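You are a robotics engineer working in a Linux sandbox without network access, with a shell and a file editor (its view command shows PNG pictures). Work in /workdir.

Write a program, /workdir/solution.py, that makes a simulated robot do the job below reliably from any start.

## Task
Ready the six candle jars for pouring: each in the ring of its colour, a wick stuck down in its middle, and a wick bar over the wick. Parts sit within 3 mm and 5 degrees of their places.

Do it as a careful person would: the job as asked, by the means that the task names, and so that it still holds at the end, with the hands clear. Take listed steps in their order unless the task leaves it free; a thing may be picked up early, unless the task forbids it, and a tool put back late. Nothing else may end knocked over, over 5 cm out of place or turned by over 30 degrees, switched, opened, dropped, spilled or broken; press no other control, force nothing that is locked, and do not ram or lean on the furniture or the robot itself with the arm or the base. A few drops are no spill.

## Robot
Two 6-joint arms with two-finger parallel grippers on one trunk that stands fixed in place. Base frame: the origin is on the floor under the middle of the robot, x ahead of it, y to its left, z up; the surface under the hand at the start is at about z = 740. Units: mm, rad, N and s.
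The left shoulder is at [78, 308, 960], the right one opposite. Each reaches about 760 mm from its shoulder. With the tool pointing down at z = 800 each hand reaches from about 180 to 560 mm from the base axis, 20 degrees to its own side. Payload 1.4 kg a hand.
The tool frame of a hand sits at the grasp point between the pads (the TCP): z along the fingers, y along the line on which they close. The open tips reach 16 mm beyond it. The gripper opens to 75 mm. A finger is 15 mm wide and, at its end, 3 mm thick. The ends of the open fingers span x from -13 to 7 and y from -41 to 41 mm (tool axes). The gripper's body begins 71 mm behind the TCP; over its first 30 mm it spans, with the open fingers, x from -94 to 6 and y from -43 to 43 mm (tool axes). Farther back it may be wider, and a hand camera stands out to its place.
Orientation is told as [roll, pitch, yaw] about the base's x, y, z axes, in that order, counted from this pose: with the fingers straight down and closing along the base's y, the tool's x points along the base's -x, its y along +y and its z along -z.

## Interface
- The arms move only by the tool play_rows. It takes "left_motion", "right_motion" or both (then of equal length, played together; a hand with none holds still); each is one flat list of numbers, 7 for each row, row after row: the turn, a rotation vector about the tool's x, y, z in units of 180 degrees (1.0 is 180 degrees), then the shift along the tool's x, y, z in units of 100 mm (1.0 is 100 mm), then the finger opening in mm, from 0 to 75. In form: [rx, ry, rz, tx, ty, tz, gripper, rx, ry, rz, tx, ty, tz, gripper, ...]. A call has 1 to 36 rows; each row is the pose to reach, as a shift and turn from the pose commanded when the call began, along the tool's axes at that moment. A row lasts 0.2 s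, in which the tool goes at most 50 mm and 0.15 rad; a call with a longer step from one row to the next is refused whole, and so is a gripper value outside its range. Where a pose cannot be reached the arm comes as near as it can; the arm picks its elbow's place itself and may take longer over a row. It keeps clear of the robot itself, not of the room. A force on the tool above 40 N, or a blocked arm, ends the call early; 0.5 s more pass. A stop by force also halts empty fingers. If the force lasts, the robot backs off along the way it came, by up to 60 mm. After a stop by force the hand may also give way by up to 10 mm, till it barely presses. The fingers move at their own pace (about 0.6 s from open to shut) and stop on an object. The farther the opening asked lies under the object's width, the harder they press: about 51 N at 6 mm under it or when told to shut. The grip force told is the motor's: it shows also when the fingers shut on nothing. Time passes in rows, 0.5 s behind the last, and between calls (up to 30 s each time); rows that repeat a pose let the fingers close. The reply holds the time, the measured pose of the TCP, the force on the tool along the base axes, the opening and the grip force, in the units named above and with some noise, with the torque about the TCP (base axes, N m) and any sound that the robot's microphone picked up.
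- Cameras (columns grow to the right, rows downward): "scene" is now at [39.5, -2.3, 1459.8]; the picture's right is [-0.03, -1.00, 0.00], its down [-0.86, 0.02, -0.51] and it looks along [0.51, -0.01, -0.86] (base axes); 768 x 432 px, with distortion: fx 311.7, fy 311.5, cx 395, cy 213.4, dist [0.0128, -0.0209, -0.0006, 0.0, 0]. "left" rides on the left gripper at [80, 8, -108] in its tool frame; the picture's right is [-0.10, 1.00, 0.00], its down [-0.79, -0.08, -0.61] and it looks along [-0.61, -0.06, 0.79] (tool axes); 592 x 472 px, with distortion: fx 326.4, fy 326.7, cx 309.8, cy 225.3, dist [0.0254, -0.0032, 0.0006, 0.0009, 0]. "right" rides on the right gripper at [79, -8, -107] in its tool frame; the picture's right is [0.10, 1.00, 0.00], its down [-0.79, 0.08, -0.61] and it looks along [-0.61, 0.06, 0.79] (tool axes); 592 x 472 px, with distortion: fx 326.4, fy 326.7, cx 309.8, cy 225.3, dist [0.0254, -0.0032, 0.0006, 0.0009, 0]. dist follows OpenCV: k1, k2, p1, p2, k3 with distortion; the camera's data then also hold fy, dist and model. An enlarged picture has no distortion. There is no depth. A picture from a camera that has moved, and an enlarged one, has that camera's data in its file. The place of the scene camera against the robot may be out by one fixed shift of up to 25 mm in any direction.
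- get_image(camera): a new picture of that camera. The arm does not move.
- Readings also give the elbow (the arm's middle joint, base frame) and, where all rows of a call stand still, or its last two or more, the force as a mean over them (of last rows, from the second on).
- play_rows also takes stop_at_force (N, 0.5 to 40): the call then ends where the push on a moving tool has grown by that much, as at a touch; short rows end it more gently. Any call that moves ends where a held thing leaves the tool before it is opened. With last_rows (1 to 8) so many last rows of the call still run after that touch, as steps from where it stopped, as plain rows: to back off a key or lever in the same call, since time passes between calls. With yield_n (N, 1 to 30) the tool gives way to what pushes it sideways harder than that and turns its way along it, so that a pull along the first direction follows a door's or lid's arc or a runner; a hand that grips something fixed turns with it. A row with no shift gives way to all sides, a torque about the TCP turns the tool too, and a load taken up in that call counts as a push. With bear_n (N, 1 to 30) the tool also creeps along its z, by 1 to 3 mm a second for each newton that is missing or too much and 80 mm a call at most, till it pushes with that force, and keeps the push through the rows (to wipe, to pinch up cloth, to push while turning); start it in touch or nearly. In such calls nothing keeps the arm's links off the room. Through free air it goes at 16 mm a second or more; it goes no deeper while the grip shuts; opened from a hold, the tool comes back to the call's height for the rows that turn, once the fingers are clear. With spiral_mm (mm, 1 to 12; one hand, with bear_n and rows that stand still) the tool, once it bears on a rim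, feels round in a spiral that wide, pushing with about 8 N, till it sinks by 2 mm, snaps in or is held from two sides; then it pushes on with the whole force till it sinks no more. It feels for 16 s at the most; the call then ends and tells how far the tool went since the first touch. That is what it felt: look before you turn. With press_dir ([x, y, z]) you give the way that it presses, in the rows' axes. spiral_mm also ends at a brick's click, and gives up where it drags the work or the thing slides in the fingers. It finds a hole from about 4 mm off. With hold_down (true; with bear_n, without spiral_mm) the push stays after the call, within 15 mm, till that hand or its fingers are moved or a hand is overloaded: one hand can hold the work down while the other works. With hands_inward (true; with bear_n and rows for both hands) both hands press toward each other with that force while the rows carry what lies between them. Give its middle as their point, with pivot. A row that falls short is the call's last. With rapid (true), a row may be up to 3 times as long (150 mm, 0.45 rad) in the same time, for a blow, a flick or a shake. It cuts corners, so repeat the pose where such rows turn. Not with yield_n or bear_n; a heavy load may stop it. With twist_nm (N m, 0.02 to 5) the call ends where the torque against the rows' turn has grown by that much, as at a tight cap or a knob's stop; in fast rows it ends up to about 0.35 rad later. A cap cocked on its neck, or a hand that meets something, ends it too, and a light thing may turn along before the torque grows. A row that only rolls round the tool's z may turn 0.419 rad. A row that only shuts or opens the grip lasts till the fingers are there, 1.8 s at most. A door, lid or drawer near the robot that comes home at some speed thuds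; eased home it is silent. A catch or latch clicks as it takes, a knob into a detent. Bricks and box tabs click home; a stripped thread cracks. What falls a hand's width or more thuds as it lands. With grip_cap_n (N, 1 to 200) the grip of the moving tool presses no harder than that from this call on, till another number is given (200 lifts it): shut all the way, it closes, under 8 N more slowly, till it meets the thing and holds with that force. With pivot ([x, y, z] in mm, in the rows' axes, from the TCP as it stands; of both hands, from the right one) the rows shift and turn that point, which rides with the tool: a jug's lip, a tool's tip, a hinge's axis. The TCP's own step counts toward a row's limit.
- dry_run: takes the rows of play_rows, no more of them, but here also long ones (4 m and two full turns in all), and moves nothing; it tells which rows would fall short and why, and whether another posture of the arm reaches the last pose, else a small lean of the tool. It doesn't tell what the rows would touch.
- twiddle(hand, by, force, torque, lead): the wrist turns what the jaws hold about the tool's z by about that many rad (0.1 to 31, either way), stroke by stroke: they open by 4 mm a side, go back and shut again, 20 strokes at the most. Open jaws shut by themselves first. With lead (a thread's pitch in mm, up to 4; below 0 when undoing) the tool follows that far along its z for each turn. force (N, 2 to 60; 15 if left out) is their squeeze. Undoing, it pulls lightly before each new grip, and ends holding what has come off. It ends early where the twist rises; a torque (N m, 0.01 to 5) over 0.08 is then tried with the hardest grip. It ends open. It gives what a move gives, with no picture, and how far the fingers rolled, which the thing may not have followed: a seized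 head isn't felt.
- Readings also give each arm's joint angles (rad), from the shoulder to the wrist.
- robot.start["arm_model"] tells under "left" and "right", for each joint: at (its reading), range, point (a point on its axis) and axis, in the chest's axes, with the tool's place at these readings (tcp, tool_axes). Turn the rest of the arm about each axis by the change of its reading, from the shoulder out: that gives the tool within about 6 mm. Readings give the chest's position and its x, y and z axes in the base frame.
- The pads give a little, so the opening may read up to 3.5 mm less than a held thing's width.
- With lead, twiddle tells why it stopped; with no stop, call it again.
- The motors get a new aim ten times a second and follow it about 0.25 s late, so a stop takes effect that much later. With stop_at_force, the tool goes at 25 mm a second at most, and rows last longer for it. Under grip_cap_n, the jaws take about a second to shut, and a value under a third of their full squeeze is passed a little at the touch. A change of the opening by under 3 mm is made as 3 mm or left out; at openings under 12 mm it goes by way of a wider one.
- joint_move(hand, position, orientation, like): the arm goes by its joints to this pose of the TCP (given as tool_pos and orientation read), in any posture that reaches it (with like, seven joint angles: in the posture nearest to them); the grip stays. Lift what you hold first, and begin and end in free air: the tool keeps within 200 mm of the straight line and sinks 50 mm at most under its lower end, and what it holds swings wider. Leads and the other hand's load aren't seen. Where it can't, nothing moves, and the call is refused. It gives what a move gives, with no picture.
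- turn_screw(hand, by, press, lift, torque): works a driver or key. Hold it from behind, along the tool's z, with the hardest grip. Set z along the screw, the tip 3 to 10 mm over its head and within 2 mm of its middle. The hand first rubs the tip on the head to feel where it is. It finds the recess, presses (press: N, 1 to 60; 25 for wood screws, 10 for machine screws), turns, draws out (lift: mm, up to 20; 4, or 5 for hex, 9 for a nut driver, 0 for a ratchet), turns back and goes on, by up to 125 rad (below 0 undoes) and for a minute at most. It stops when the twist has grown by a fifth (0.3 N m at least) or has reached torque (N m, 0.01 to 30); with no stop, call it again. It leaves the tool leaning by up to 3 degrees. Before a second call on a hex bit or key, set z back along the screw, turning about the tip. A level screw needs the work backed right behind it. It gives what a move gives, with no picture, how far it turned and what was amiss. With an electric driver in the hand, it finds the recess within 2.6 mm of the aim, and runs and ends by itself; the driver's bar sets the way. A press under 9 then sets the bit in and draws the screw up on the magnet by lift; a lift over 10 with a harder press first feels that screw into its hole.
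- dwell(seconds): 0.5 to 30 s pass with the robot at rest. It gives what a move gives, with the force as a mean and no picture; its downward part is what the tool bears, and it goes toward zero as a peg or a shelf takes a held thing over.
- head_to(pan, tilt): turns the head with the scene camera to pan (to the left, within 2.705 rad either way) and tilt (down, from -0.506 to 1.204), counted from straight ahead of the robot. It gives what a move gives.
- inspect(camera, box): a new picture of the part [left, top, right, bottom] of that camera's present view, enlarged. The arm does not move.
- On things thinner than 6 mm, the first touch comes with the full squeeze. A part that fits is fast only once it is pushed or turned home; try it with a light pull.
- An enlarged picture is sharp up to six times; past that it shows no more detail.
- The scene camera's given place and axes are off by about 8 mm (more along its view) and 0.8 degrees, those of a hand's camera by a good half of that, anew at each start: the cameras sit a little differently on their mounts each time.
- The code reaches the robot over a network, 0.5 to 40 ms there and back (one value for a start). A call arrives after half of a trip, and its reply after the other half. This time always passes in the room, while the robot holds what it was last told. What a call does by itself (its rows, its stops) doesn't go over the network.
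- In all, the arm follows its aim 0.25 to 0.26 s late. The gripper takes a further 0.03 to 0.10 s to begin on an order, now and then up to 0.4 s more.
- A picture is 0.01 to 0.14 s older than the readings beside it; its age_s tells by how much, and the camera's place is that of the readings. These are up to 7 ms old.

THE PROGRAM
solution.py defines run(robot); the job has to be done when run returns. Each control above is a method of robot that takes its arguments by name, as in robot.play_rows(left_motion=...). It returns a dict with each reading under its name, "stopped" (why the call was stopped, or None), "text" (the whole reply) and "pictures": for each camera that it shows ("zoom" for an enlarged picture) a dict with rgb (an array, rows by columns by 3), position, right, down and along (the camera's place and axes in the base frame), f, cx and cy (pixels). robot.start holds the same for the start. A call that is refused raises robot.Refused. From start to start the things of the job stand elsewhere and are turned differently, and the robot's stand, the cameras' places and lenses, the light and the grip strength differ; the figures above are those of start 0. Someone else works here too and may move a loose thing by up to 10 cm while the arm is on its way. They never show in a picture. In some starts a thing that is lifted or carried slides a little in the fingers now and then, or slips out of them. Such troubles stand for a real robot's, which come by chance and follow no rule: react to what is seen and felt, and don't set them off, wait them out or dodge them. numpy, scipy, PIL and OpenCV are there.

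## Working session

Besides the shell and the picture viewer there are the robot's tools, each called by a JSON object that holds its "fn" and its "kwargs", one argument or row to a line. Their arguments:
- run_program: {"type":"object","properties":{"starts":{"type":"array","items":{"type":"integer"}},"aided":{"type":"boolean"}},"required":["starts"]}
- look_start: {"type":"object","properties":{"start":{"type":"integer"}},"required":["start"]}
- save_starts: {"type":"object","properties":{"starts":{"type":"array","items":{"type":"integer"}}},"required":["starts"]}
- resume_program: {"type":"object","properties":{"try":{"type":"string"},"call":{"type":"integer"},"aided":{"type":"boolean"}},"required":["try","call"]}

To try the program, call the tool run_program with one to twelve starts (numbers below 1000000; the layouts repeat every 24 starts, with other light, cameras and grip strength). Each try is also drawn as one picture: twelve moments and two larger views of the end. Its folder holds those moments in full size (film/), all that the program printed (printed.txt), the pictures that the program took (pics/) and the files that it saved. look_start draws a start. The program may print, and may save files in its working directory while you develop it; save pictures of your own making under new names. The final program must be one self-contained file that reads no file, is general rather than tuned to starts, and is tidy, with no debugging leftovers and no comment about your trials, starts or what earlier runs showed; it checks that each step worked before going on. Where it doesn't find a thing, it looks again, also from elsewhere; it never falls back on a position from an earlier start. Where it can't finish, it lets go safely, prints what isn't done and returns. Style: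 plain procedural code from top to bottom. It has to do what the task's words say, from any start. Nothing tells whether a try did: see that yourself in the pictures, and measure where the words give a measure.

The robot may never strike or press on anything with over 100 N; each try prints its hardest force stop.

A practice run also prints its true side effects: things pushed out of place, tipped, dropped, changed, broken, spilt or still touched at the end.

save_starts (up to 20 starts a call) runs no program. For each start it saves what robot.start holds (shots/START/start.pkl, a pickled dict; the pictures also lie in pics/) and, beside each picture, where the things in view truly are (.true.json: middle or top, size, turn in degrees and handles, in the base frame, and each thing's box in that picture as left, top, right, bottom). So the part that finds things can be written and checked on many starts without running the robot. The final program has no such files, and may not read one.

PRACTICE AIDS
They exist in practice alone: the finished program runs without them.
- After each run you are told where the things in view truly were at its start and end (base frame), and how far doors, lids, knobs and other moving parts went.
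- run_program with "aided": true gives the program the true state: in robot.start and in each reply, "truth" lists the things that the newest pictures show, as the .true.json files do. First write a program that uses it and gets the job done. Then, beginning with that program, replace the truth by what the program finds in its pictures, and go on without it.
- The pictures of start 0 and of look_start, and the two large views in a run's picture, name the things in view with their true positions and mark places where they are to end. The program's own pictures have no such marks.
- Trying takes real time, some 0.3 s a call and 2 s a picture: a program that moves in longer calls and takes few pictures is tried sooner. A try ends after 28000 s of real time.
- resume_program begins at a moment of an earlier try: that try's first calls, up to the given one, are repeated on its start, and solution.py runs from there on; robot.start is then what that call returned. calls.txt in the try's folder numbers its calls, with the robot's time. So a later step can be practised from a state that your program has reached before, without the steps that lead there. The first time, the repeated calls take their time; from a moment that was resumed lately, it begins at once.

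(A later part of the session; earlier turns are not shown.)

```bash
cd /workdir && cat src/d_arm.py
```

```text
# ---------------------------------------------------------------- the arms
# An arm's calibration holds, in this order: shift and turn of its base, five joint offsets,
# four joints' sag for each N m, shift and turn of its camera.

USUAL_CALIBRATION = np.r_[np.zeros(4), -0.8 * DEG, np.zeros(6), 0.4e-3, 1.0e-3, 6e-3, 23e-3, np.zeros(6)]
CALIBRATION_SCATTER = np.r_[25, 25, 8, 0.5 * DEG, 0.7 * DEG, [1.2 * DEG] * 3, [3 * DEG] * 3,
                            0.4e-3, 0.7e-3, 4e-3, 10e-3, 4, 4, 8, [0.35 * DEG] * 3]
YAW_PLAY = 0.15 * DEG
FRICTION = np.array([4, 14, 9, 6, 7, 6]) * 1e-3  # how far a sliding joint trails its command
JITTER = np.array([3, 4, 5, 3.5, 2.3, 2.5]) * 1e-3  # how far from its mark a joint comes to rest
USUAL_BIAS = np.array([0, 1, -4, 1, 0, 0]) * 1e-3  # command less reading at which a joint bears no friction
STIFFNESS = np.array([80, 80, 80, 10, 10, 10.0])  # N m / rad
OPEN = 75.0
TCP = np.zeros(3)


class Trouble(Exception):
    """A step did not work out; the scene has to be looked at anew."""


def make_arm(robot, hand):
    arm = SimpleNamespace(robot=robot, hand=hand, calibration=USUAL_CALIBRATION.copy(), sightings=[], slack=0.0,
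                          aside=0.0, q=None, command=None, grip=OPEN, bias=None, hold=None, load=0.0)
    take_readings(arm, robot.start)
    return arm


def take_readings(arm, reply):
    """The joint angles are told coarsely; the finely told place of the tool sharpens them."""
    a, side = reply[arm.hand + "_joint angles"], SIDE[arm.hand]
    q = np.array([-side * a[0], a[1], a[3] - np.pi / 2, a[4] - np.pi / 2, side * (a[5] - np.pi / 2), side * a[6]])
    T, origins, axes = chain(arm.hand, q)
    q += np.linalg.pinv(np.cross(axes, T[:3, 3] - origins).T) @ (reply[arm.hand + "_tool_pos"] - T[:3, 3])
    if arm.q is not None:
        arm.slack = np.clip(arm.slack + q[0] - arm.q[0], -YAW_PLAY, YAW_PLAY)
    arm.q, arm.width, arm.force = q, reply[arm.hand + "_width"], np.array(reply[arm.hand + "_wrist_force"])


def joint_errors(hand, q, calibration, slack):
    return np.r_[-slack, calibration[6:11]] + np.r_[0, calibration[11:15], 0] * gravity_torque(hand, q)


def base_error(hand, calibration):
    return nudged(pose(shoulder(hand)), calibration[:6]) @ pose(-shoulder(hand))


def true_pose(hand, q, calibration, slack):
    return base_error(hand, calibration) @ forward(hand, q + joint_errors(hand, q, calibration, slack))


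def tool_pose(arm, q=None):
    """Where the tool truly is at these readings, or now."""
    return true_pose(arm.hand, arm.q if q is None else q, arm.calibration, arm.slack)


def joints_for(arm, T):
    """The readings at which the tool truly is at T."""
    q = inverse(arm.hand, inv(base_error(arm.hand, arm.calibration)) @ T)
    return q - joint_errors(arm.hand, q, arm.calibration, arm.slack) if q[2] > STRAIGHT else np.r_[q[:2], -np.pi, q[3:]]


def nearest_joints(arm, T):
    """The readings for T or, if that lies too far out, for the first pose in reach on the way to the shoulder."""
    q = joints_for(arm, T)
    while q[2] < Q_MIN[2] + 0.08:
        T = shifted(T, 2 * unit(shoulder(arm.hand) - T[:3, 3]))
        q = joints_for(arm, T)
    return q


def lead_for(arm, q, point, force):
    """How far the soft joints must be commanded ahead for a point of the tool to push upward with a force."""
    T, origins, axes = chain(arm.hand, q)
    return force * np.cross(axes, apply(T, point) - origins)[:, 2] / 1000 / STIFFNESS


def synchronise(arm):
    """Rows count from the last command; this makes that command known by going to where the arm is."""
    arm.command, arm.bias = np.clip(arm.q, Q_MIN + [0, 0, 0.1, 0, 0, 0], Q_MAX), USUAL_BIAS.copy()
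    T = forward(arm.hand, arm.command)
    angles = Rotation.from_matrix(T[:3, :3] @ DOWN).as_euler("xyz")
    try:
        take_readings(arm, arm.robot.joint_move(hand=arm.hand, position=T[:3, 3].tolist(), orientation=angles.tolist()))
    except arm.robot.Refused as refusal:
        print("The %s arm stays as it is: %s" % (arm.hand, refusal))


def play(arm, commands):
    """Plays joint commands, one for each row."""
    commands = np.clip(commands, Q_MIN - 0.02, Q_MAX + 0.02)
    for first in range(0, len(commands), 36):
        start, part, rows = inv(forward(arm.hand, arm.command)), commands[first:first + 36], []
        for q in part:
            T = start @ forward(arm.hand, q)
            rows += [*(rotvec(T[:3, :3]) / np.pi), *(T[:3, 3] / 100), arm.grip]
        try:
            reply = arm.robot.play_rows(**{arm.hand + "_motion": [float(v) for v in rows]})
        except arm.robot.Refused as refusal:
            raise Trouble("a move was refused: %s" % refusal)
        arm.command = part[-1]
        take_readings(arm, reply)
        LOG.append(("play", arm.hand, reply["time_s"], arm.command.copy(), arm.q.copy(), arm.force, arm.width, reply["stopped"], {k:v for k,v in reply.items() if k in ("text","truth")}))  # DEV
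        if reply["stopped"] or "out of reach" in reply["text"]:
            synchronise(arm)
            if reply["stopped"] or np.abs(commands[-1] - arm.q).max() > 0.08:
                raise Trouble(reply["stopped"] or "the %s arm fell short" % arm.hand)


def eased(hand, path, pace):
    """Rows along a joint path that start and end softly; pace is the share of the top speed.

    A nearly straight elbow is moved slowly, or else the arm is not where it is read to be for a while.
    """
    path = np.array(path)
    fine = np.vstack([np.linspace(a, b, 6, endpoint=False) for a, b in zip(path, path[1:])] + [path[-1:]])
    poses = [forward(hand, q) for q in fine]
    steps = np.array([step_to(a, b) for a, b in zip(poses, poses[1:])])
    cost = np.maximum(np.linalg.norm(steps[:, :3], axis=1) / 46, np.linalg.norm(steps[:, 3:], axis=1) / 0.138)
    cost = np.maximum(cost, pace * np.abs(np.diff(12 / np.maximum(elbow_bend(fine), 0.15))))
    along = np.r_[0, np.cumsum(cost + 1e-9)]
    count = int(np.ceil(along[-1] / pace + min(2, 3 * along[-1])))
    speed = np.minimum(1, np.minimum(np.arange(count) + 1, count - np.arange(count)) / 3)
    marks = np.cumsum(speed) / speed.sum() * along[-1]
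    return list(np.array([np.interp(marks, along, fine[:, j]) for j in range(6)]).T)


def follow(arm, legs, pace=1.0, free=True):
    """Moves along joint paths. Moving joints are led by their friction, the others are left at ease."""
    rows, command, last, way = [], arm.command, arm.q, np.zeros(6)
    for leg in legs:
        path = [command]
        for q in leg:
            moves = np.abs(q - last) > 1.5e-3
            way, last = np.where(moves, np.sign(q - last), way), np.where(moves, q, last)
            command = q + arm.bias + way * FRICTION + lead_for(arm, q, TCP, arm.load)
            path.append(command)
        rows += eased(arm.hand, path, pace)
    play(arm, rows)
    if free:
        arm.bias += np.abs(way) * np.clip(0.35 * (last - arm.q), -4e-3, 4e-3)


def straight(arm, A, B):
    """Joint path along the straight line between two tool poses."""
    step = step_to(A, B)
    count = int(max(np.linalg.norm(step[:3]) / 15, np.linalg.norm(step[3:]) / 0.15)) + 1
    return [nearest_joints(arm, nudged(A, step * (k + 1) / count)) for k in range(count)]


def set_grip(arm, width):
    arm.grip = float(width)
    play(arm, [arm.command] * 2)


def point_rates(arm, point):
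    """How a point that rides with the tool moves for each joint's turn, one column a joint."""
    T, origins, axes = chain(arm.hand, arm.q + joint_errors(arm.hand, arm.q, arm.calibration, arm.slack))
    return base_error(arm.hand, arm.calibration)[:3, :3] @ np.cross(axes, apply(T, point) - origins).T


def aim(arm, point, goal, tolerance, level=np.inf, tries=8):
    """Sets the wrist so that a point will meet its goal when the arm sinks by its shoulder alone.

    The line on which the fingers close is made level to within the given angle. The joints stick and
    slip, so as few as need be are moved, and each try ends a little off by chance; the first good one is kept.
    """
    joints, arc, bias = (3, 4) if level == np.inf else (3, 4, 5), point_rates(arm, point)[:, 1], arm.bias.copy()
    gauge = np.c_[np.eye(2), -arc[:2] / arc[2]] / tolerance
    for attempt in range(tries + 1):
        tool, moves = tool_pose(arm), point_rates(arm, point)
        error = np.r_[gauge @ (goal - apply(tool, point)), -tool[2, 1] / level]
        if np.abs(error).max() < 1 + 0.06 * attempt or attempt == tries:
            arm.bias = bias
            return np.abs(error).max()
        rates = np.vstack([gauge @ moves, (point_rates(arm, point + [0, 1, 0]) - moves)[2] / level])
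        options = []
        for used in (list(some) for count in (1, 2, 3) for some in combinations(joints, count)):
            change = np.linalg.solve(rates[:, used].T @ rates[:, used] + 200 * np.eye(len(used)), rates[:, used].T @ error)
            miss = np.sum((rates[:, used] @ change - error) ** 2) + np.sum((rates[:, used] * JITTER[used]) ** 2) / 2
            options.append((miss + 200 * change @ change, used, change))
        _, used, change = min(options, key=lambda option: option[0])
        q = arm.q.copy()
        q[used] += np.sign(change) * np.clip(np.abs(change), 3e-3, 0.08)
        follow(arm, [[q]], 0.4)


def sink(arm, point, z, free=False):
    """Lowers a point to a height by the shoulder alone, the steadiest way that the arm can move."""
    q = arm.q.copy()
    q[1] += (z - apply(tool_pose(arm), point)[2]) / point_rates(arm, point)[2, 1]
    if q[1] > arm.q[1] + 2e-3:
        follow(arm, [[q]], 0.2, free)


def glide(arm, point, goal, free=False):
    """A short straight move of a point, by shoulder and wrist."""
    q, joints = arm.q.copy(), [1, 3, 4]
    q[joints] += np.linalg.solve(point_rates(arm, point)[:, joints], goal - apply(tool_pose(arm), point))
    follow(arm, [[q]], 0.2, free)


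def bear_down(arm, point, force):
    """Pushes straight down through a point that rests on something; the joints are to stay where they are."""
    lead = lead_for(arm, arm.q, point, -force)
    pushing = arm.q + arm.bias + lead + np.tanh(lead / FRICTION) * FRICTION * [0, 1, 1, 1, 0, 0]
    play(arm, list(np.linspace(arm.command, pushing, 7)[1:]) + [pushing] * 3)


def parked(arm):
    """The posture in which an arm is clear of the table and out of the scene camera's view."""
    return np.array([0.25 * SIDE[arm.hand], -0.38, 0.0, -0.15, 0, 0])


def camera_pose(arm, sighting, calibration):
    mount = sighting.mount @ nudged(pose(), calibration[15:])
    return true_pose(arm.hand, sighting.q, calibration, sighting.slack) @ mount


def look(arm):
    """A view from the hand's camera, taken once the arm has settled, with the hand itself masked."""
    take_readings(arm, arm.robot.dwell(seconds=0.5))
    reply = arm.robot.get_image(camera=arm.hand)
    picture = reply["pictures"][arm.hand]
    view = make_view(picture)
    view.sighting = SimpleNamespace(q=arm.q, slack=arm.slack, mount=inv(forward(arm.hand, arm.q)) @ view.given)
    view.camera, view.tool = camera_pose(arm, view.sighting, arm.calibration), tool_pose(arm)
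    view.masked = cover(view, [apply(view.tool, piece) for piece in hand_pieces(arm.hand, arm.width)[:3]])
    log_view(view, ("look", arm.hand, pack(picture), vars(view.sighting).copy(), view.camera, view.tool, arm.width, reply.get('truth')))  # DEV
    return view


def calibrate(arm, board):
    """Fits the arm's calibration to all its sightings of the board, and gives each one's misfit."""
    def residuals(x):
        calibration = USUAL_CALIBRATION + x * CALIBRATION_SCATTER
        seen = [s.weight @ step_to(board, camera_pose(arm, s, calibration) @ s.board) for s in arm.sightings]
        return np.concatenate(seen + [x])

    result = least_squares(residuals, (arm.calibration - USUAL_CALIBRATION) / CALIBRATION_SCATTER, max_nfev=6)
    arm.calibration = USUAL_CALIBRATION + result.x * CALIBRATION_SCATTER
    return np.sqrt(np.mean(result.fun[:6 * len(arm.sightings)].reshape(-1, 6) ** 2, axis=1))


def swivel(view, T, shift, turn):
    """The leeway of a thing in a view whose camera may be shifted and turned."""
    spread = leeway(shift, turn)
    spread[:3, 3:] = np.cross(spread[3:, 3:].T, T[:3, 3] - view.camera[:3, 3]).T
    return spread


def board_viewpoints(arm, board, count, seed):
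    """Joint angles, as unlike each other as can be, from which the hand's camera sees the board."""
    rng, found = np.random.default_rng(seed), []
    for _ in range(1500):
        target = apply(board, rng.uniform(-1, 1, 3) * [25, 60, 0])
        yaw = heading(target - shoulder(arm.hand)) + rng.uniform(-85, 85) * DEG
        R = tool_axes(yaw, rng.uniform(0, 50) * DEG, rng.uniform(-12, 12) * DEG)
        T = pose(target - R @ ([80, 0, -107] + rng.uniform(220, 340) * unit(np.array([-0.3, 0, 1]))), R)
        q = joints_for(arm, T)
        if within_limits(q, 0.12) and elbow_bend(q) > 42 * DEG and 900 < T[2, 3] and T[0, 3] < 600:
            found.append(q)
    found = np.array(found)
    scaled = (found - found.mean(0)) / found.std(0)
    chosen = [np.argmin((scaled ** 2).sum(1))]
    while len(chosen) < count:
        chosen.append(np.argmax(np.linalg.norm(scaled[:, None] - scaled[chosen], axis=2).min(1)))
    return sorted(found[chosen], key=lambda q: q[5])


def sight_board(arm, board):
    """Adds what the hand's camera sees of the board to the arm's calibration."""
    view = look(arm)
    seen = fit(view, "board", board, swivel(view, board, 8.0, (3 if len(arm.sightings) < 2 else 1.5) * DEG))
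    if seen.count > 130 and seen.support > 0.75:
        scatter = np.linalg.inv(seen.information) + np.diag([0.3] * 3 + [0.05 * DEG] * 3) ** 2
        view.sighting.board = inv(view.camera) @ seen.pose
        view.sighting.weight = np.linalg.inv(np.linalg.cholesky(scatter))
        arm.sightings.append(view.sighting)
        calibrate(arm, board)


def calibrate_arm(arm, board):
    """Views the board from many sides, till enough of the sightings agree with each other."""
    for seed in (1, 2, 3):
        for q in board_viewpoints(arm, board, 10, seed):
            follow(arm, [[q]])
            sight_board(arm, board)
        follow(arm, [[parked(arm)]])
        while arm.sightings and calibrate(arm, board).max() > 2.0:
            del arm.sightings[calibrate(arm, board).argmax()]
        note("calibrated", None, arm.hand, calibrate(arm, board))  # DEV
        if len(arm.sightings) >= 7:
            return
    raise Trouble("the %s hand's camera does not make out the board" % arm.hand)
```

```bash
cd /workdir && cat src/e_scene.py
```

```text
# ---------------------------------------------------------------- finding things on the table

KINDS = ("jar", "wick", "bar")
HEIGHT = {"jar": JAR_HEIGHT, "wick": WICK_HEIGHT, "bar": BAR_HEIGHT}
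SEAT_HEIGHT = {"jar": -POCKET_DEPTH, "wick": JAR_FLOOR - POCKET_DEPTH, "bar": JAR_HEIGHT - POCKET_DEPTH - BOSS_HEIGHT}
LEAST_SUPPORT = {"jar": 0.5, "lying jar": 0.7, "wick": 0.55, "bar": 0.6}
LEAST_APART = {"jar": 50.0, "wick": 15.0, "bar": 15.0}
SEAT_LEEWAY = {"jar": ((2, 2, 2), (1.5, 1.5, 0)), "wick": ((0, 2, 0), (0, 0, 0)), "bar": ((2, 2, 1), (1, 1, 5))}
STEADY_LEEWAY = {"jar": ((2, 2, 2), (0.1, 0.1, 0))}
STRAY_LEEWAY = {"jar": ((4, 4, 3), (4, 4, 0)), "wick": ((7, 7, 0), (0, 0, 0)), "bar": ((6, 6, 3), (4, 4, 15))}
SHIFT_ALLOWED, TURN_ALLOWED = 3.0, 5 * DEG
SEATED_SUPPORT = 0.45
PERCH = 5 * DEG
CAUGHT = 1.4 * DEG  # a jar that leans by more hangs on the edge of its pocket
MOST_LOOKS = 3
MOST_MISSES = 3
TALL = 1100.0
ON_SIDE = pose(JAR_FLANK[0] * EZ, rx(89.1 * DEG))  # a jar that lies, against the ground under its closed end


def seat(scene, kind, ring):
    """The pose in which a part is to end; a bar lies along the board's long side."""
    return scene.board @ pose(RINGS[ring] + SEAT_HEIGHT[kind] * EZ, rz(np.pi / 2))


def make_thing(kind, T, ring=None, merit=0.0):
    """A part: the ring that it is at, whether it sits well there (None: in doubt), and the rings that it suits."""
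    return SimpleNamespace(kind=kind, pose=T, ring=ring, good=None, stuck=False, rings=range(len(RINGS)), looks=0,
                           merit=merit)


def middle(thing):
    return apply(thing.pose, [0, 0, HEIGHT[thing.kind] / 2])


def is_lying(T):
    return lean(T) > 45 * DEG


def end_for_end(T):
    """The pose of a lying jar with its mouth at the other end."""
    return T @ inv(ON_SIDE) @ pose([0, -JAR_HEIGHT, 0], rz(np.pi)) @ ON_SIDE


def floors(scene):
    """What parts can rest on, besides the table."""
    return [column(scene.board, BOARD_TOP, BOARD_HALF)] + [column(T, CARD_TOP, CARD_HALF) for T in scene.cards]


def grounded(scene, places):
    """These places, set down on what lies under them."""
    tops = np.where(plan_distances(floors(scene), places) == 0, np.array(floors(scene))[:, -1:], TABLE)
    return np.c_[places[:, :2], tops.max(0)]


def scene_view(scene, picture):
    view = make_view(picture)
    view.camera = view.given @ scene.camera_error
    log_view(view, ("scene", pack(picture), view.camera))  # DEV
    return view


def zoom_on(scene, points):
    """An enlarged view from the scene camera that takes in these points."""
    full = np.array(scene.overview.masked.shape[::-1])
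    pixels = project(scene.overview, points)
    size = full * np.clip(np.max(np.ptp(pixels, axis=0) / full), 1 / 6, 0.9)
    low = np.clip((pixels.min(0) + pixels.max(0) - size) / 2, 0, full - size - 1)
    box = [int(v) for v in (*low, *(low + size))]
    return scene_view(scene, scene.robot.inspect(camera="scene", box=box)["pictures"]["zoom"])


def tint(scene, colours):
    """Colours without their brightness and the camera's cast: red against green, and yellow against blue."""
    r, g, b = np.moveaxis(np.log(colours + 4) - np.log(scene.grey), -1, 0)
    return np.stack([(r - g) / 1.4, (r + g - 2 * b) / 2.4], -1)


def colours_at(view, points):
    return sample(view.rgb, project(view, points))


def tint_at(scene, view, points):
    return np.median(tint(scene, colours_at(view, points)), axis=0)


def find_board(scene):
    """Finds the board, which fixes the world, and the scene camera's true place against it."""
    for pan in (0.0, 0.25, -0.25):
        scene.robot.head_to(pan=pan, tilt=0.98)
        scene.camera_error = pose()
        view = scene.overview = scene_view(scene, scene.robot.get_image(camera="scene")["pictures"]["scene"])
        places, turns = grid((350, -400), (700, 400), 4.0, BOARD_TOP), [rz(yaw * DEG) for yaw in (-6, 0, 6)]
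        rough = best_matches(view, "board", places, turns, 1)[0]
        rough = fit(view, "board", rough, leeway((4, 4, 10), (0, 0, 4 * DEG))).pose
        scene.board = shifted(rough, (BOARD_TOP - rough[2, 3]) * EZ)
        close = zoom_on(scene, apply(rough, block(BOARD_HALF + 10, 0, 0)))
        seen = fit(close, "board", rough, swivel(close, rough, 5.0, 0.7 * DEG))
        if seen.support > 0.7:
            scene.camera_error = inv(close.given) @ scene.board @ inv(seen.pose) @ close.given
            view.camera, close.camera = view.given @ scene.camera_error, close.given @ scene.camera_error
            table = apply(scene.board, grid((-280, -400), (200, 400), 10.0, TABLE - BOARD_TOP))
            scene.grey = np.median(colours_at(view, table), axis=0)
            band = circle((RING_OUTER + POCKET_RADIUS) / 2, 0, 24)
            scene.ring_tints = np.array([tint_at(scene, close, apply(scene.board, band + ring)) for ring in RINGS])
            return
    raise Trouble("the board was not found")


def find_poster(scene):
    """The poster, as an obstacle: the foot of the large light patch behind the board."""
    low = scene.board[:2, 3] + [BOARD_HALF[0] + 20, -450]
    places = grid(low, low + [280, 900], 2.0, TABLE)
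    light = colours_at(scene.overview, places.reshape(-1, len(np.unique(places[:, 0])), 3)).min(2)
    mask = cv2.morphologyEx(np.uint8(light > np.percentile(light, [25, 95]).mean()), cv2.MORPH_CLOSE, np.ones((3, 3)))
    cv2.drawContours(mask, cv2.findContours(mask, cv2.RETR_EXTERNAL, cv2.CHAIN_APPROX_SIMPLE)[0], -1, 1, -1)
    mask = cv2.morphologyEx(mask, cv2.MORPH_OPEN, cv2.getStructuringElement(cv2.MORPH_ELLIPSE, (15, 15)))
    patches = cv2.findContours(mask, cv2.RETR_EXTERNAL, cv2.CHAIN_APPROX_SIMPLE)[0]
    if not patches:
        return []
    corners = low + 2.0 * cv2.convexHull(max(patches, key=cv2.contourArea))[:, 0] - scene.overview.camera[:2, 3]
    sides = np.roll(corners, 1, axis=0) - corners
    front = sides[np.argmax(np.abs(sides[:, 1]) * (corners[:, 0] < corners[:, 0].min() + 60))]
    axes = pose(scene.overview.camera[:3, 3], rz(wrap(heading(front) - np.pi / 2, np.pi)))
    x, y = (corners @ axes[:2, :2]).T
    y *= x.min() / x
    return [column(axes @ pose([x.min() + 100, (y.min() + y.max()) / 2, 0]), TALL, (100, np.ptp(y) / 2 + 10))]


def find_card(scene, views):
    """The card on which the wicks stand: where it last was, else anywhere."""
    guesses = scene.cards
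    for afresh in (False, True):
        if afresh:
            places = grid((200, -650), (700, 650), 5.0, CARD_TOP)
            shade = tint(scene, colours_at(scene.overview, places))
            places = places[(shade[:, 1] - shade[:, 0] > 0.06) & (plan_distances(floors(scene)[:1], places)[0] > 50)]
            guesses = best_matches(scene.overview, "card", places, [rz(yaw * DEG) for yaw in range(0, 180, 4)], 2)
        for seen in (fit(view, "card", T, leeway((3, 3, 0), (0, 0, 2 * DEG))) for T in guesses for view in views):
            if seen.support * seen.count > 110:
                return [seen.pose]
    return []


def best_matches(view, kind, places, turns, count):
    """The poses, apart from each other, at which a view looks most like this shape."""
    if len(places) == 0:
        return []
    scores = scan(view, kind, turns, places)
    best, found = scores.max(0), []
    for _ in range(count):
        k = best.argmax()
        found.append(pose(places[k], turns[scores[:, k].argmax()]))
        best[np.linalg.norm(places - places[k], axis=1) < 20] = -1
    return found


def busy_places(scene, view, mark):
    """The places on the table over which, at the offset mark, the view shows edges of something unknown."""
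    places = grounded(scene, grid((150, -760), (820, 760), 3.0, 0.0))
    busy = cv2.GaussianBlur(np.hypot(view.edges[..., 0], view.edges[..., 1]), (0, 0), 3)
    busy *= 1 - covering(view, scene.things)
    places = places[np.concatenate([sample(busy, project(view, part + mark)) for part in np.array_split(places, 8)]) > 0.22]
    return places[plan_distances(scene.poster, places)[0] > 0] if scene.poster else places


def candidates(scene, view, kind):
    """The poses in which things of this kind may be; after a setback with a jar, one may lie on its side."""
    mark = {"jar": [JAR_BORE, 0, JAR_HEIGHT], "wick": [0, 0, 10], "bar": [0, 0, BAR_HEIGHT]}[kind]
    turns = [rz(yaw * DEG) for yaw in range(0, 180, 10 if kind == "bar" else 180)]
    found = best_matches(view, kind, busy_places(scene, view, mark), turns, 10)
    if kind == "jar" and scene.tries["setback", kind]:
        turns = [rz(yaw * DEG) @ ON_SIDE[:3, :3] for yaw in range(0, 360, 10)]
        lying = best_matches(view, kind, busy_places(scene, view, 2 * ON_SIDE[:3, 3]) + ON_SIDE[:3, 3], turns, 3)
        found += lying + [end_for_end(T) for T in lying]
    return found


def covering(view, things):
    return cover(view, [apply(thing.pose, piece) for thing in things for piece in PIECES[thing.kind]], 2)


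def in_front(view, things, T):
    """Mask of those things that are nearer to the camera than T, seen from above."""
    def distance(place):
        return np.linalg.norm((place - view.camera)[:2, 3])
    return covering(view, [thing for thing in things if distance(thing.pose) < distance(T) - 15])


def stands_out(view, T, hidden):
    """Whether a wick at T shows as a line that differs alike from what is on either side of it."""
    points, tangents = straight_edge(10 * EZ, WICK_HEIGHT * EZ)
    points = apply(T, points)
    across = 2.4 * WICK_RADIUS * unit(np.cross(T[:3, 2], T[:3, 3] - view.camera[:3, 3]))
    left, centre, right = (colours_at(view, points + side * across) for side in (-1, 0, 1))
    shown = sample(hidden, project(view, points)) == 0
    return shown.any() and np.mean(((centre - left) * (centre - right)).sum(1)[shown] > view.noise ** 2) > 0.5


def by_tip(view, T, hidden):
    """A wick at T, moved along the line of sight to where the stroke that it draws in the picture ends."""
    rises = np.arange(-12, 7, 0.2)
    points = apply(T, np.outer(WICK_HEIGHT + rises, EZ))
    if sample(1 - (hidden | view.masked), project(view, points)).min() < 1:
        return T
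    sight = apply(T, WICK_HEIGHT * EZ) - view.camera[:3, 3]
    across = 2 * WICK_RADIUS * unit(np.cross(EZ, sight))
    left, centre, right = (colours_at(view, points + side * across) for side in (-1, 0, 1))
    own = np.median(centre[rises < -7], axis=0)
    likeness = np.linalg.norm(centre - (left + right) / 2, axis=1) - np.linalg.norm(centre - own, axis=1)
    slope = min(2.0, np.hypot(sight[0], sight[1]) / abs(sight[2]))
    return shifted(T, rises[np.cumsum(likeness).argmax()] * slope * unit(sight * [1, 1, 0]))


def misses_at(scene, T):
    """How often a hand has found nothing at this place."""
    return sum(np.linalg.norm((T - other)[:3, 3]) < 8 for other in scene.misses)


def recognise(scene, view, kind, T, leniency=0.0, z_leeway=0.0):
    """The loose thing of this kind that the view shows near T, or None."""
    hidden = in_front(view, scene.things, T)
    seen = fit(view, kind, T, leeway((3, 3, z_leeway), (0, 0, 4 * DEG * (kind == "bar" or is_lying(T)))), hidden)
    thing = make_thing(kind, seen.pose, merit=seen.support ** 2 * np.sqrt(seen.count))
    thing.support = seen.support  # DEV
    if seen.count < 20 or seen.support < LEAST_SUPPORT["lying jar" if is_lying(T) else kind] - leniency:
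        return None
    if kind == "jar":
        rim = apply(seen.pose, circle((JAR_RADIUS + JAR_BORE) / 2, JAR_HEIGHT, 32))
        back = apply(seen.pose, np.outer(range(10, 51, 5), EZ)) + JAR_FLANK[0] * EZ
        shade = tint_at(scene, view, back if is_lying(T) else rim)
        hues = unit(scene.ring_tints)
        thing.rings = np.flatnonzero(hues @ hues[np.argmax(hues @ shade)] > 0.9)
        return thing if np.linalg.norm(shade) > 0.06 else None
    if kind == "bar":
        shade = tint_at(scene, view, apply(seen.pose, [[x, 0, BAR_HEIGHT] for x in (-30, -20, 20, 30)]))
        return thing if shade[1] - shade[0] > 0.04 and shade[0] > -0.1 else None
    return thing if stands_out(view, seen.pose, hidden | view.masked) else None


def jar_wall(view, T):
    """Mask of what a jar hides of its inside."""
    mouth = cover(view, [apply(T, circle(JAR_BORE - 2, JAR_HEIGHT, 24))], 0)
    return cover(view, [apply(T, PIECES["jar"][0])], 0) & (1 - mouth)


def pocket_edge(view, T):
    """Mask of where the board hides the foot of a seated jar."""
    mouth = cover(view, [apply(T, circle(POCKET_RADIUS, POCKET_DEPTH, 24))], 0)
    return cover(view, [apply(T, circle(POCKET_RADIUS, 0, 24))], 2) & (1 - mouth)


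def of_kind(scene, kind):
    return [thing for thing in scene.things if thing.kind == kind]


def seated(scene, kind, ring):
    return next((thing for thing in of_kind(scene, kind) if thing.ring == ring), None)


def stack(scene, ring):
    """The parts that are at a ring, from the lowest up."""
    return list(filter(None, (seated(scene, kind, ring) for kind in KINDS)))


def perched_bar(view, level, hidden, otherwise):
    """The pose of a bar that has one end of its boss on the jar's rim, if that fits the view better than a level one."""
    fits = [fit(view, "bar", level @ pose(abs(end) * BOSS_HEIGHT / 2 * EZ, ry(end * PERCH)),
                leeway((2, 2, 0.2), (0, 0, 3 * DEG)), hidden) for end in (0, -1, 1)]
    best = max(fits, key=lambda seen: seen.support)
    note("perch", view, *[seen.support for seen in fits])  # DEV
    return best.pose if best.support > fits[0].support + 0.025 else otherwise


def see_seated(scene, view, kind, ring, T, leeways=SEAT_LEEWAY):
    """The pose, near T, in which a view shows a part at its ring, or None.

    The leeway is told along the line of sight, across it and upward: a view hardly shows how far away a wick is.
    """
    shape, bar = kind, seated(scene, "bar", ring)
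    hidden = in_front(view, scene.things, T)
    if kind == "jar":
        hidden |= covering(view, [bar] if bar else []) | pocket_edge(view, T)
    elif kind == "wick" and bar:
        shape = "wick end"
    elif kind == "wick":
        hidden |= jar_wall(view, shifted(T, -JAR_FLOOR * EZ))
    shift, turn = leeways[kind]
    sight = rz(heading((T - view.camera)[:3, 3]))
    seen = fit(view, shape, T, leeway(shift, np.array(turn) * DEG, sight), hidden)
    note("seat", view, shape, T, seen.pose, seen.support, seen.count, ring)  # DEV
    if seen.support < (LEAST_SUPPORT[kind] if leeways is STRAY_LEEWAY else SEATED_SUPPORT):
        return None
    if kind == "jar" and leeways is SEAT_LEEWAY and lean(seen.pose) < CAUGHT:
        return see_seated(scene, view, kind, ring, upright(seen.pose), STEADY_LEEWAY)
    if kind == "wick" and leeways is STRAY_LEEWAY:
        return by_tip(view, seen.pose, hidden)
    if kind == "bar" and leeways is SEAT_LEEWAY:
        return perched_bar(view, shifted(upright(seen.pose), (T - seen.pose)[2, 3] * EZ), hidden, seen.pose)
    return seen.pose


def see_goal(scene, view, kind, ring):
    """The seat for a part as this view shows it, which takes out the camera's error; None if it is not seen."""
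    T = seat(scene, kind, ring)
    if kind == "jar":
        hidden = covering(view, [thing for thing in scene.things if thing.ring is not None])
        seen = fit(view, "board", scene.board, swivel(view, scene.board, 0.8, 0.2 * DEG), hidden)
        note("board", view, "board", scene.board, seen.pose, seen.support, seen.count)  # DEV
        return pose((seen.pose @ inv(scene.board) @ T)[:3, 3], T[:3, :3]) if seen.support > 0.6 else T
    jar = seat(scene, "jar", ring)
    seen = see_seated(scene, view, "jar", ring, seated(scene, "jar", ring).pose, STEADY_LEEWAY)
    if seen is None:
        return None
    return shifted(T, apply(seen, JAR_HEIGHT * EZ) - apply(jar, JAR_HEIGHT * EZ) - goal_shift(scene, kind, ring))


def goal_shift(scene, kind, ring):
    """Wick and bar go halfway between the middle of the ring and that of the jar, which has a little play in it."""
    if kind == "jar":
        return np.zeros(3)
    return (seated(scene, "jar", ring).pose - seat(scene, "jar", ring))[:3, 3] * [0.5, 0.5, 0]


def measure(scene, view, kind, ring, leeways=SEAT_LEEWAY):
    """A seated part's pose in this view and in the world, and its misfit as a share of what the job allows."""
    goal = see_goal(scene, view, kind, ring)
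    if goal is None:
        return None
    error = (goal - seat(scene, kind, ring))[:3, 3] - goal_shift(scene, kind, ring)
    known = kind == "wick" and leeways is SEAT_LEEWAY
    seen = see_seated(scene, view, kind, ring, shifted(seated(scene, kind, ring).pose, error) if known else goal, leeways)
    if seen is None:
        return None
    shift = (seen - goal)[:3, 3]
    turn = wrap(heading(seen[:3, 0]) - heading(goal[:3, 0]), np.pi) if kind == "bar" else 0.0
    note("measure", view, kind, ring, None, shift + goal_shift(scene, kind, ring), turn / DEG, lean(seen) / DEG)  # DEV
    misfit = max(np.linalg.norm(shift * [1, 1, 0.6]) / SHIFT_ALLOWED, np.hypot(lean(seen), turn) / TURN_ALLOWED)
    return SimpleNamespace(shown=seen, pose=shifted(seen, -error), goal=goal, misfit=misfit)


def review_seats(scene, view):
    """Puts in doubt those seated parts that the view does not show well in their places."""
    for ring in range(len(RINGS)):
        for thing in stack(scene, ring):
            seen = measure(scene, view, thing.kind, ring)
            if thing.good and thing.looks < MOST_LOOKS and (seen is None or seen.misfit > 0.8):
                thing.good = None


def in_view(view, kind, T):
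    pixels = project(view, apply(T, np.vstack(PIECES[kind])))
    return bool(np.all(pixels > 3) and np.all(pixels < np.array(view.masked.shape[::-1]) - 3))


def is_short(scene, kind):
    """Whether parts of this kind are missing; finds that have failed a hand before do not count."""
    sure = [thing for thing in of_kind(scene, kind) if thing.ring is not None or not misses_at(scene, thing.pose)]
    return len(sure) < len(RINGS)


def is_wanted(scene, thing):
    """Whether a find is of a kind that is short, and is neither known already nor known to be false."""
    gaps = [np.linalg.norm(middle(thing) - middle(other)) for other in of_kind(scene, thing.kind)]
    return (is_short(scene, thing.kind) and min(gaps, default=np.inf) > LEAST_APART[thing.kind]
            and misses_at(scene, thing.pose) < MOST_MISSES)


def finds(scene, view_poses, kind):
    """The things of a kind that these views show near these poses."""
    return [recognise(scene, view, kind, T) for view, poses in view_poses for T in poses if in_view(view, kind, T)]


def ranked(scene, found):
    return sorted(filter(None, found), key=lambda thing: -thing.merit / (1 + misses_at(scene, thing.pose)))


def add_loose(scene, found):
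    for thing in ranked(scene, found):
        if is_wanted(scene, thing):
            scene.things.append(thing)


def add_confirmed(scene, found):
    """Adds those finds that a much enlarged view bears out."""
    for rough in ranked(scene, found):
        if is_wanted(scene, rough):
            view = zoom_on(scene, apply(rough.pose, np.vstack(PIECES[rough.kind])))
            thing = recognise(scene, view, rough.kind, rough.pose, 0.1)
            note("confirm", view, rough.kind, rough.pose, thing and thing.pose, thing and thing.support, rough.support)  # DEV
            add_loose(scene, [thing])


def add_fallen_in(scene, view, kind):
    """Adds the wicks or bars that have come down in or on a seated jar."""
    for ring in range(len(RINGS)):
        if is_short(scene, kind) and kind != "jar" and len(stack(scene, ring)) == KINDS.index(kind):
            seen = measure(scene, view, kind, ring, STRAY_LEEWAY)
            if seen and not misses_at(scene, seen.pose):
                scene.things.append(make_thing(kind, seen.pose, ring))


def zoom_on_table(scene, x, y, half):
    return zoom_on(scene, block(half, TABLE, TABLE + JAR_HEIGHT) + [x, scene.board[1, 3] + y, 0])


def survey(scene):
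    """Looks the table over with the scene camera: first where things last were, then everywhere."""
    earlier = [thing for thing in scene.things if thing.ring is None and not misses_at(scene, thing.pose)]
    scene.things = [thing for thing in scene.things if thing.ring is not None]
    close = zoom_on(scene, apply(scene.board, block(BOARD_HALF, 0, 85)))
    review_seats(scene, close)
    views = [zoom_on_table(scene, 510, y, (300, 290)) for y in (250, -230)]
    scene.cards = find_card(scene, views)
    for kind in KINDS:
        places = [thing.pose for thing in earlier if thing.kind == kind]
        add_loose(scene, finds(scene, [(view, places) for view in views], kind))
        add_fallen_in(scene, close, kind)
        if is_short(scene, kind):
            add_confirmed(scene, finds(scene, [(view, candidates(scene, view, kind)) for view in views], kind))
```

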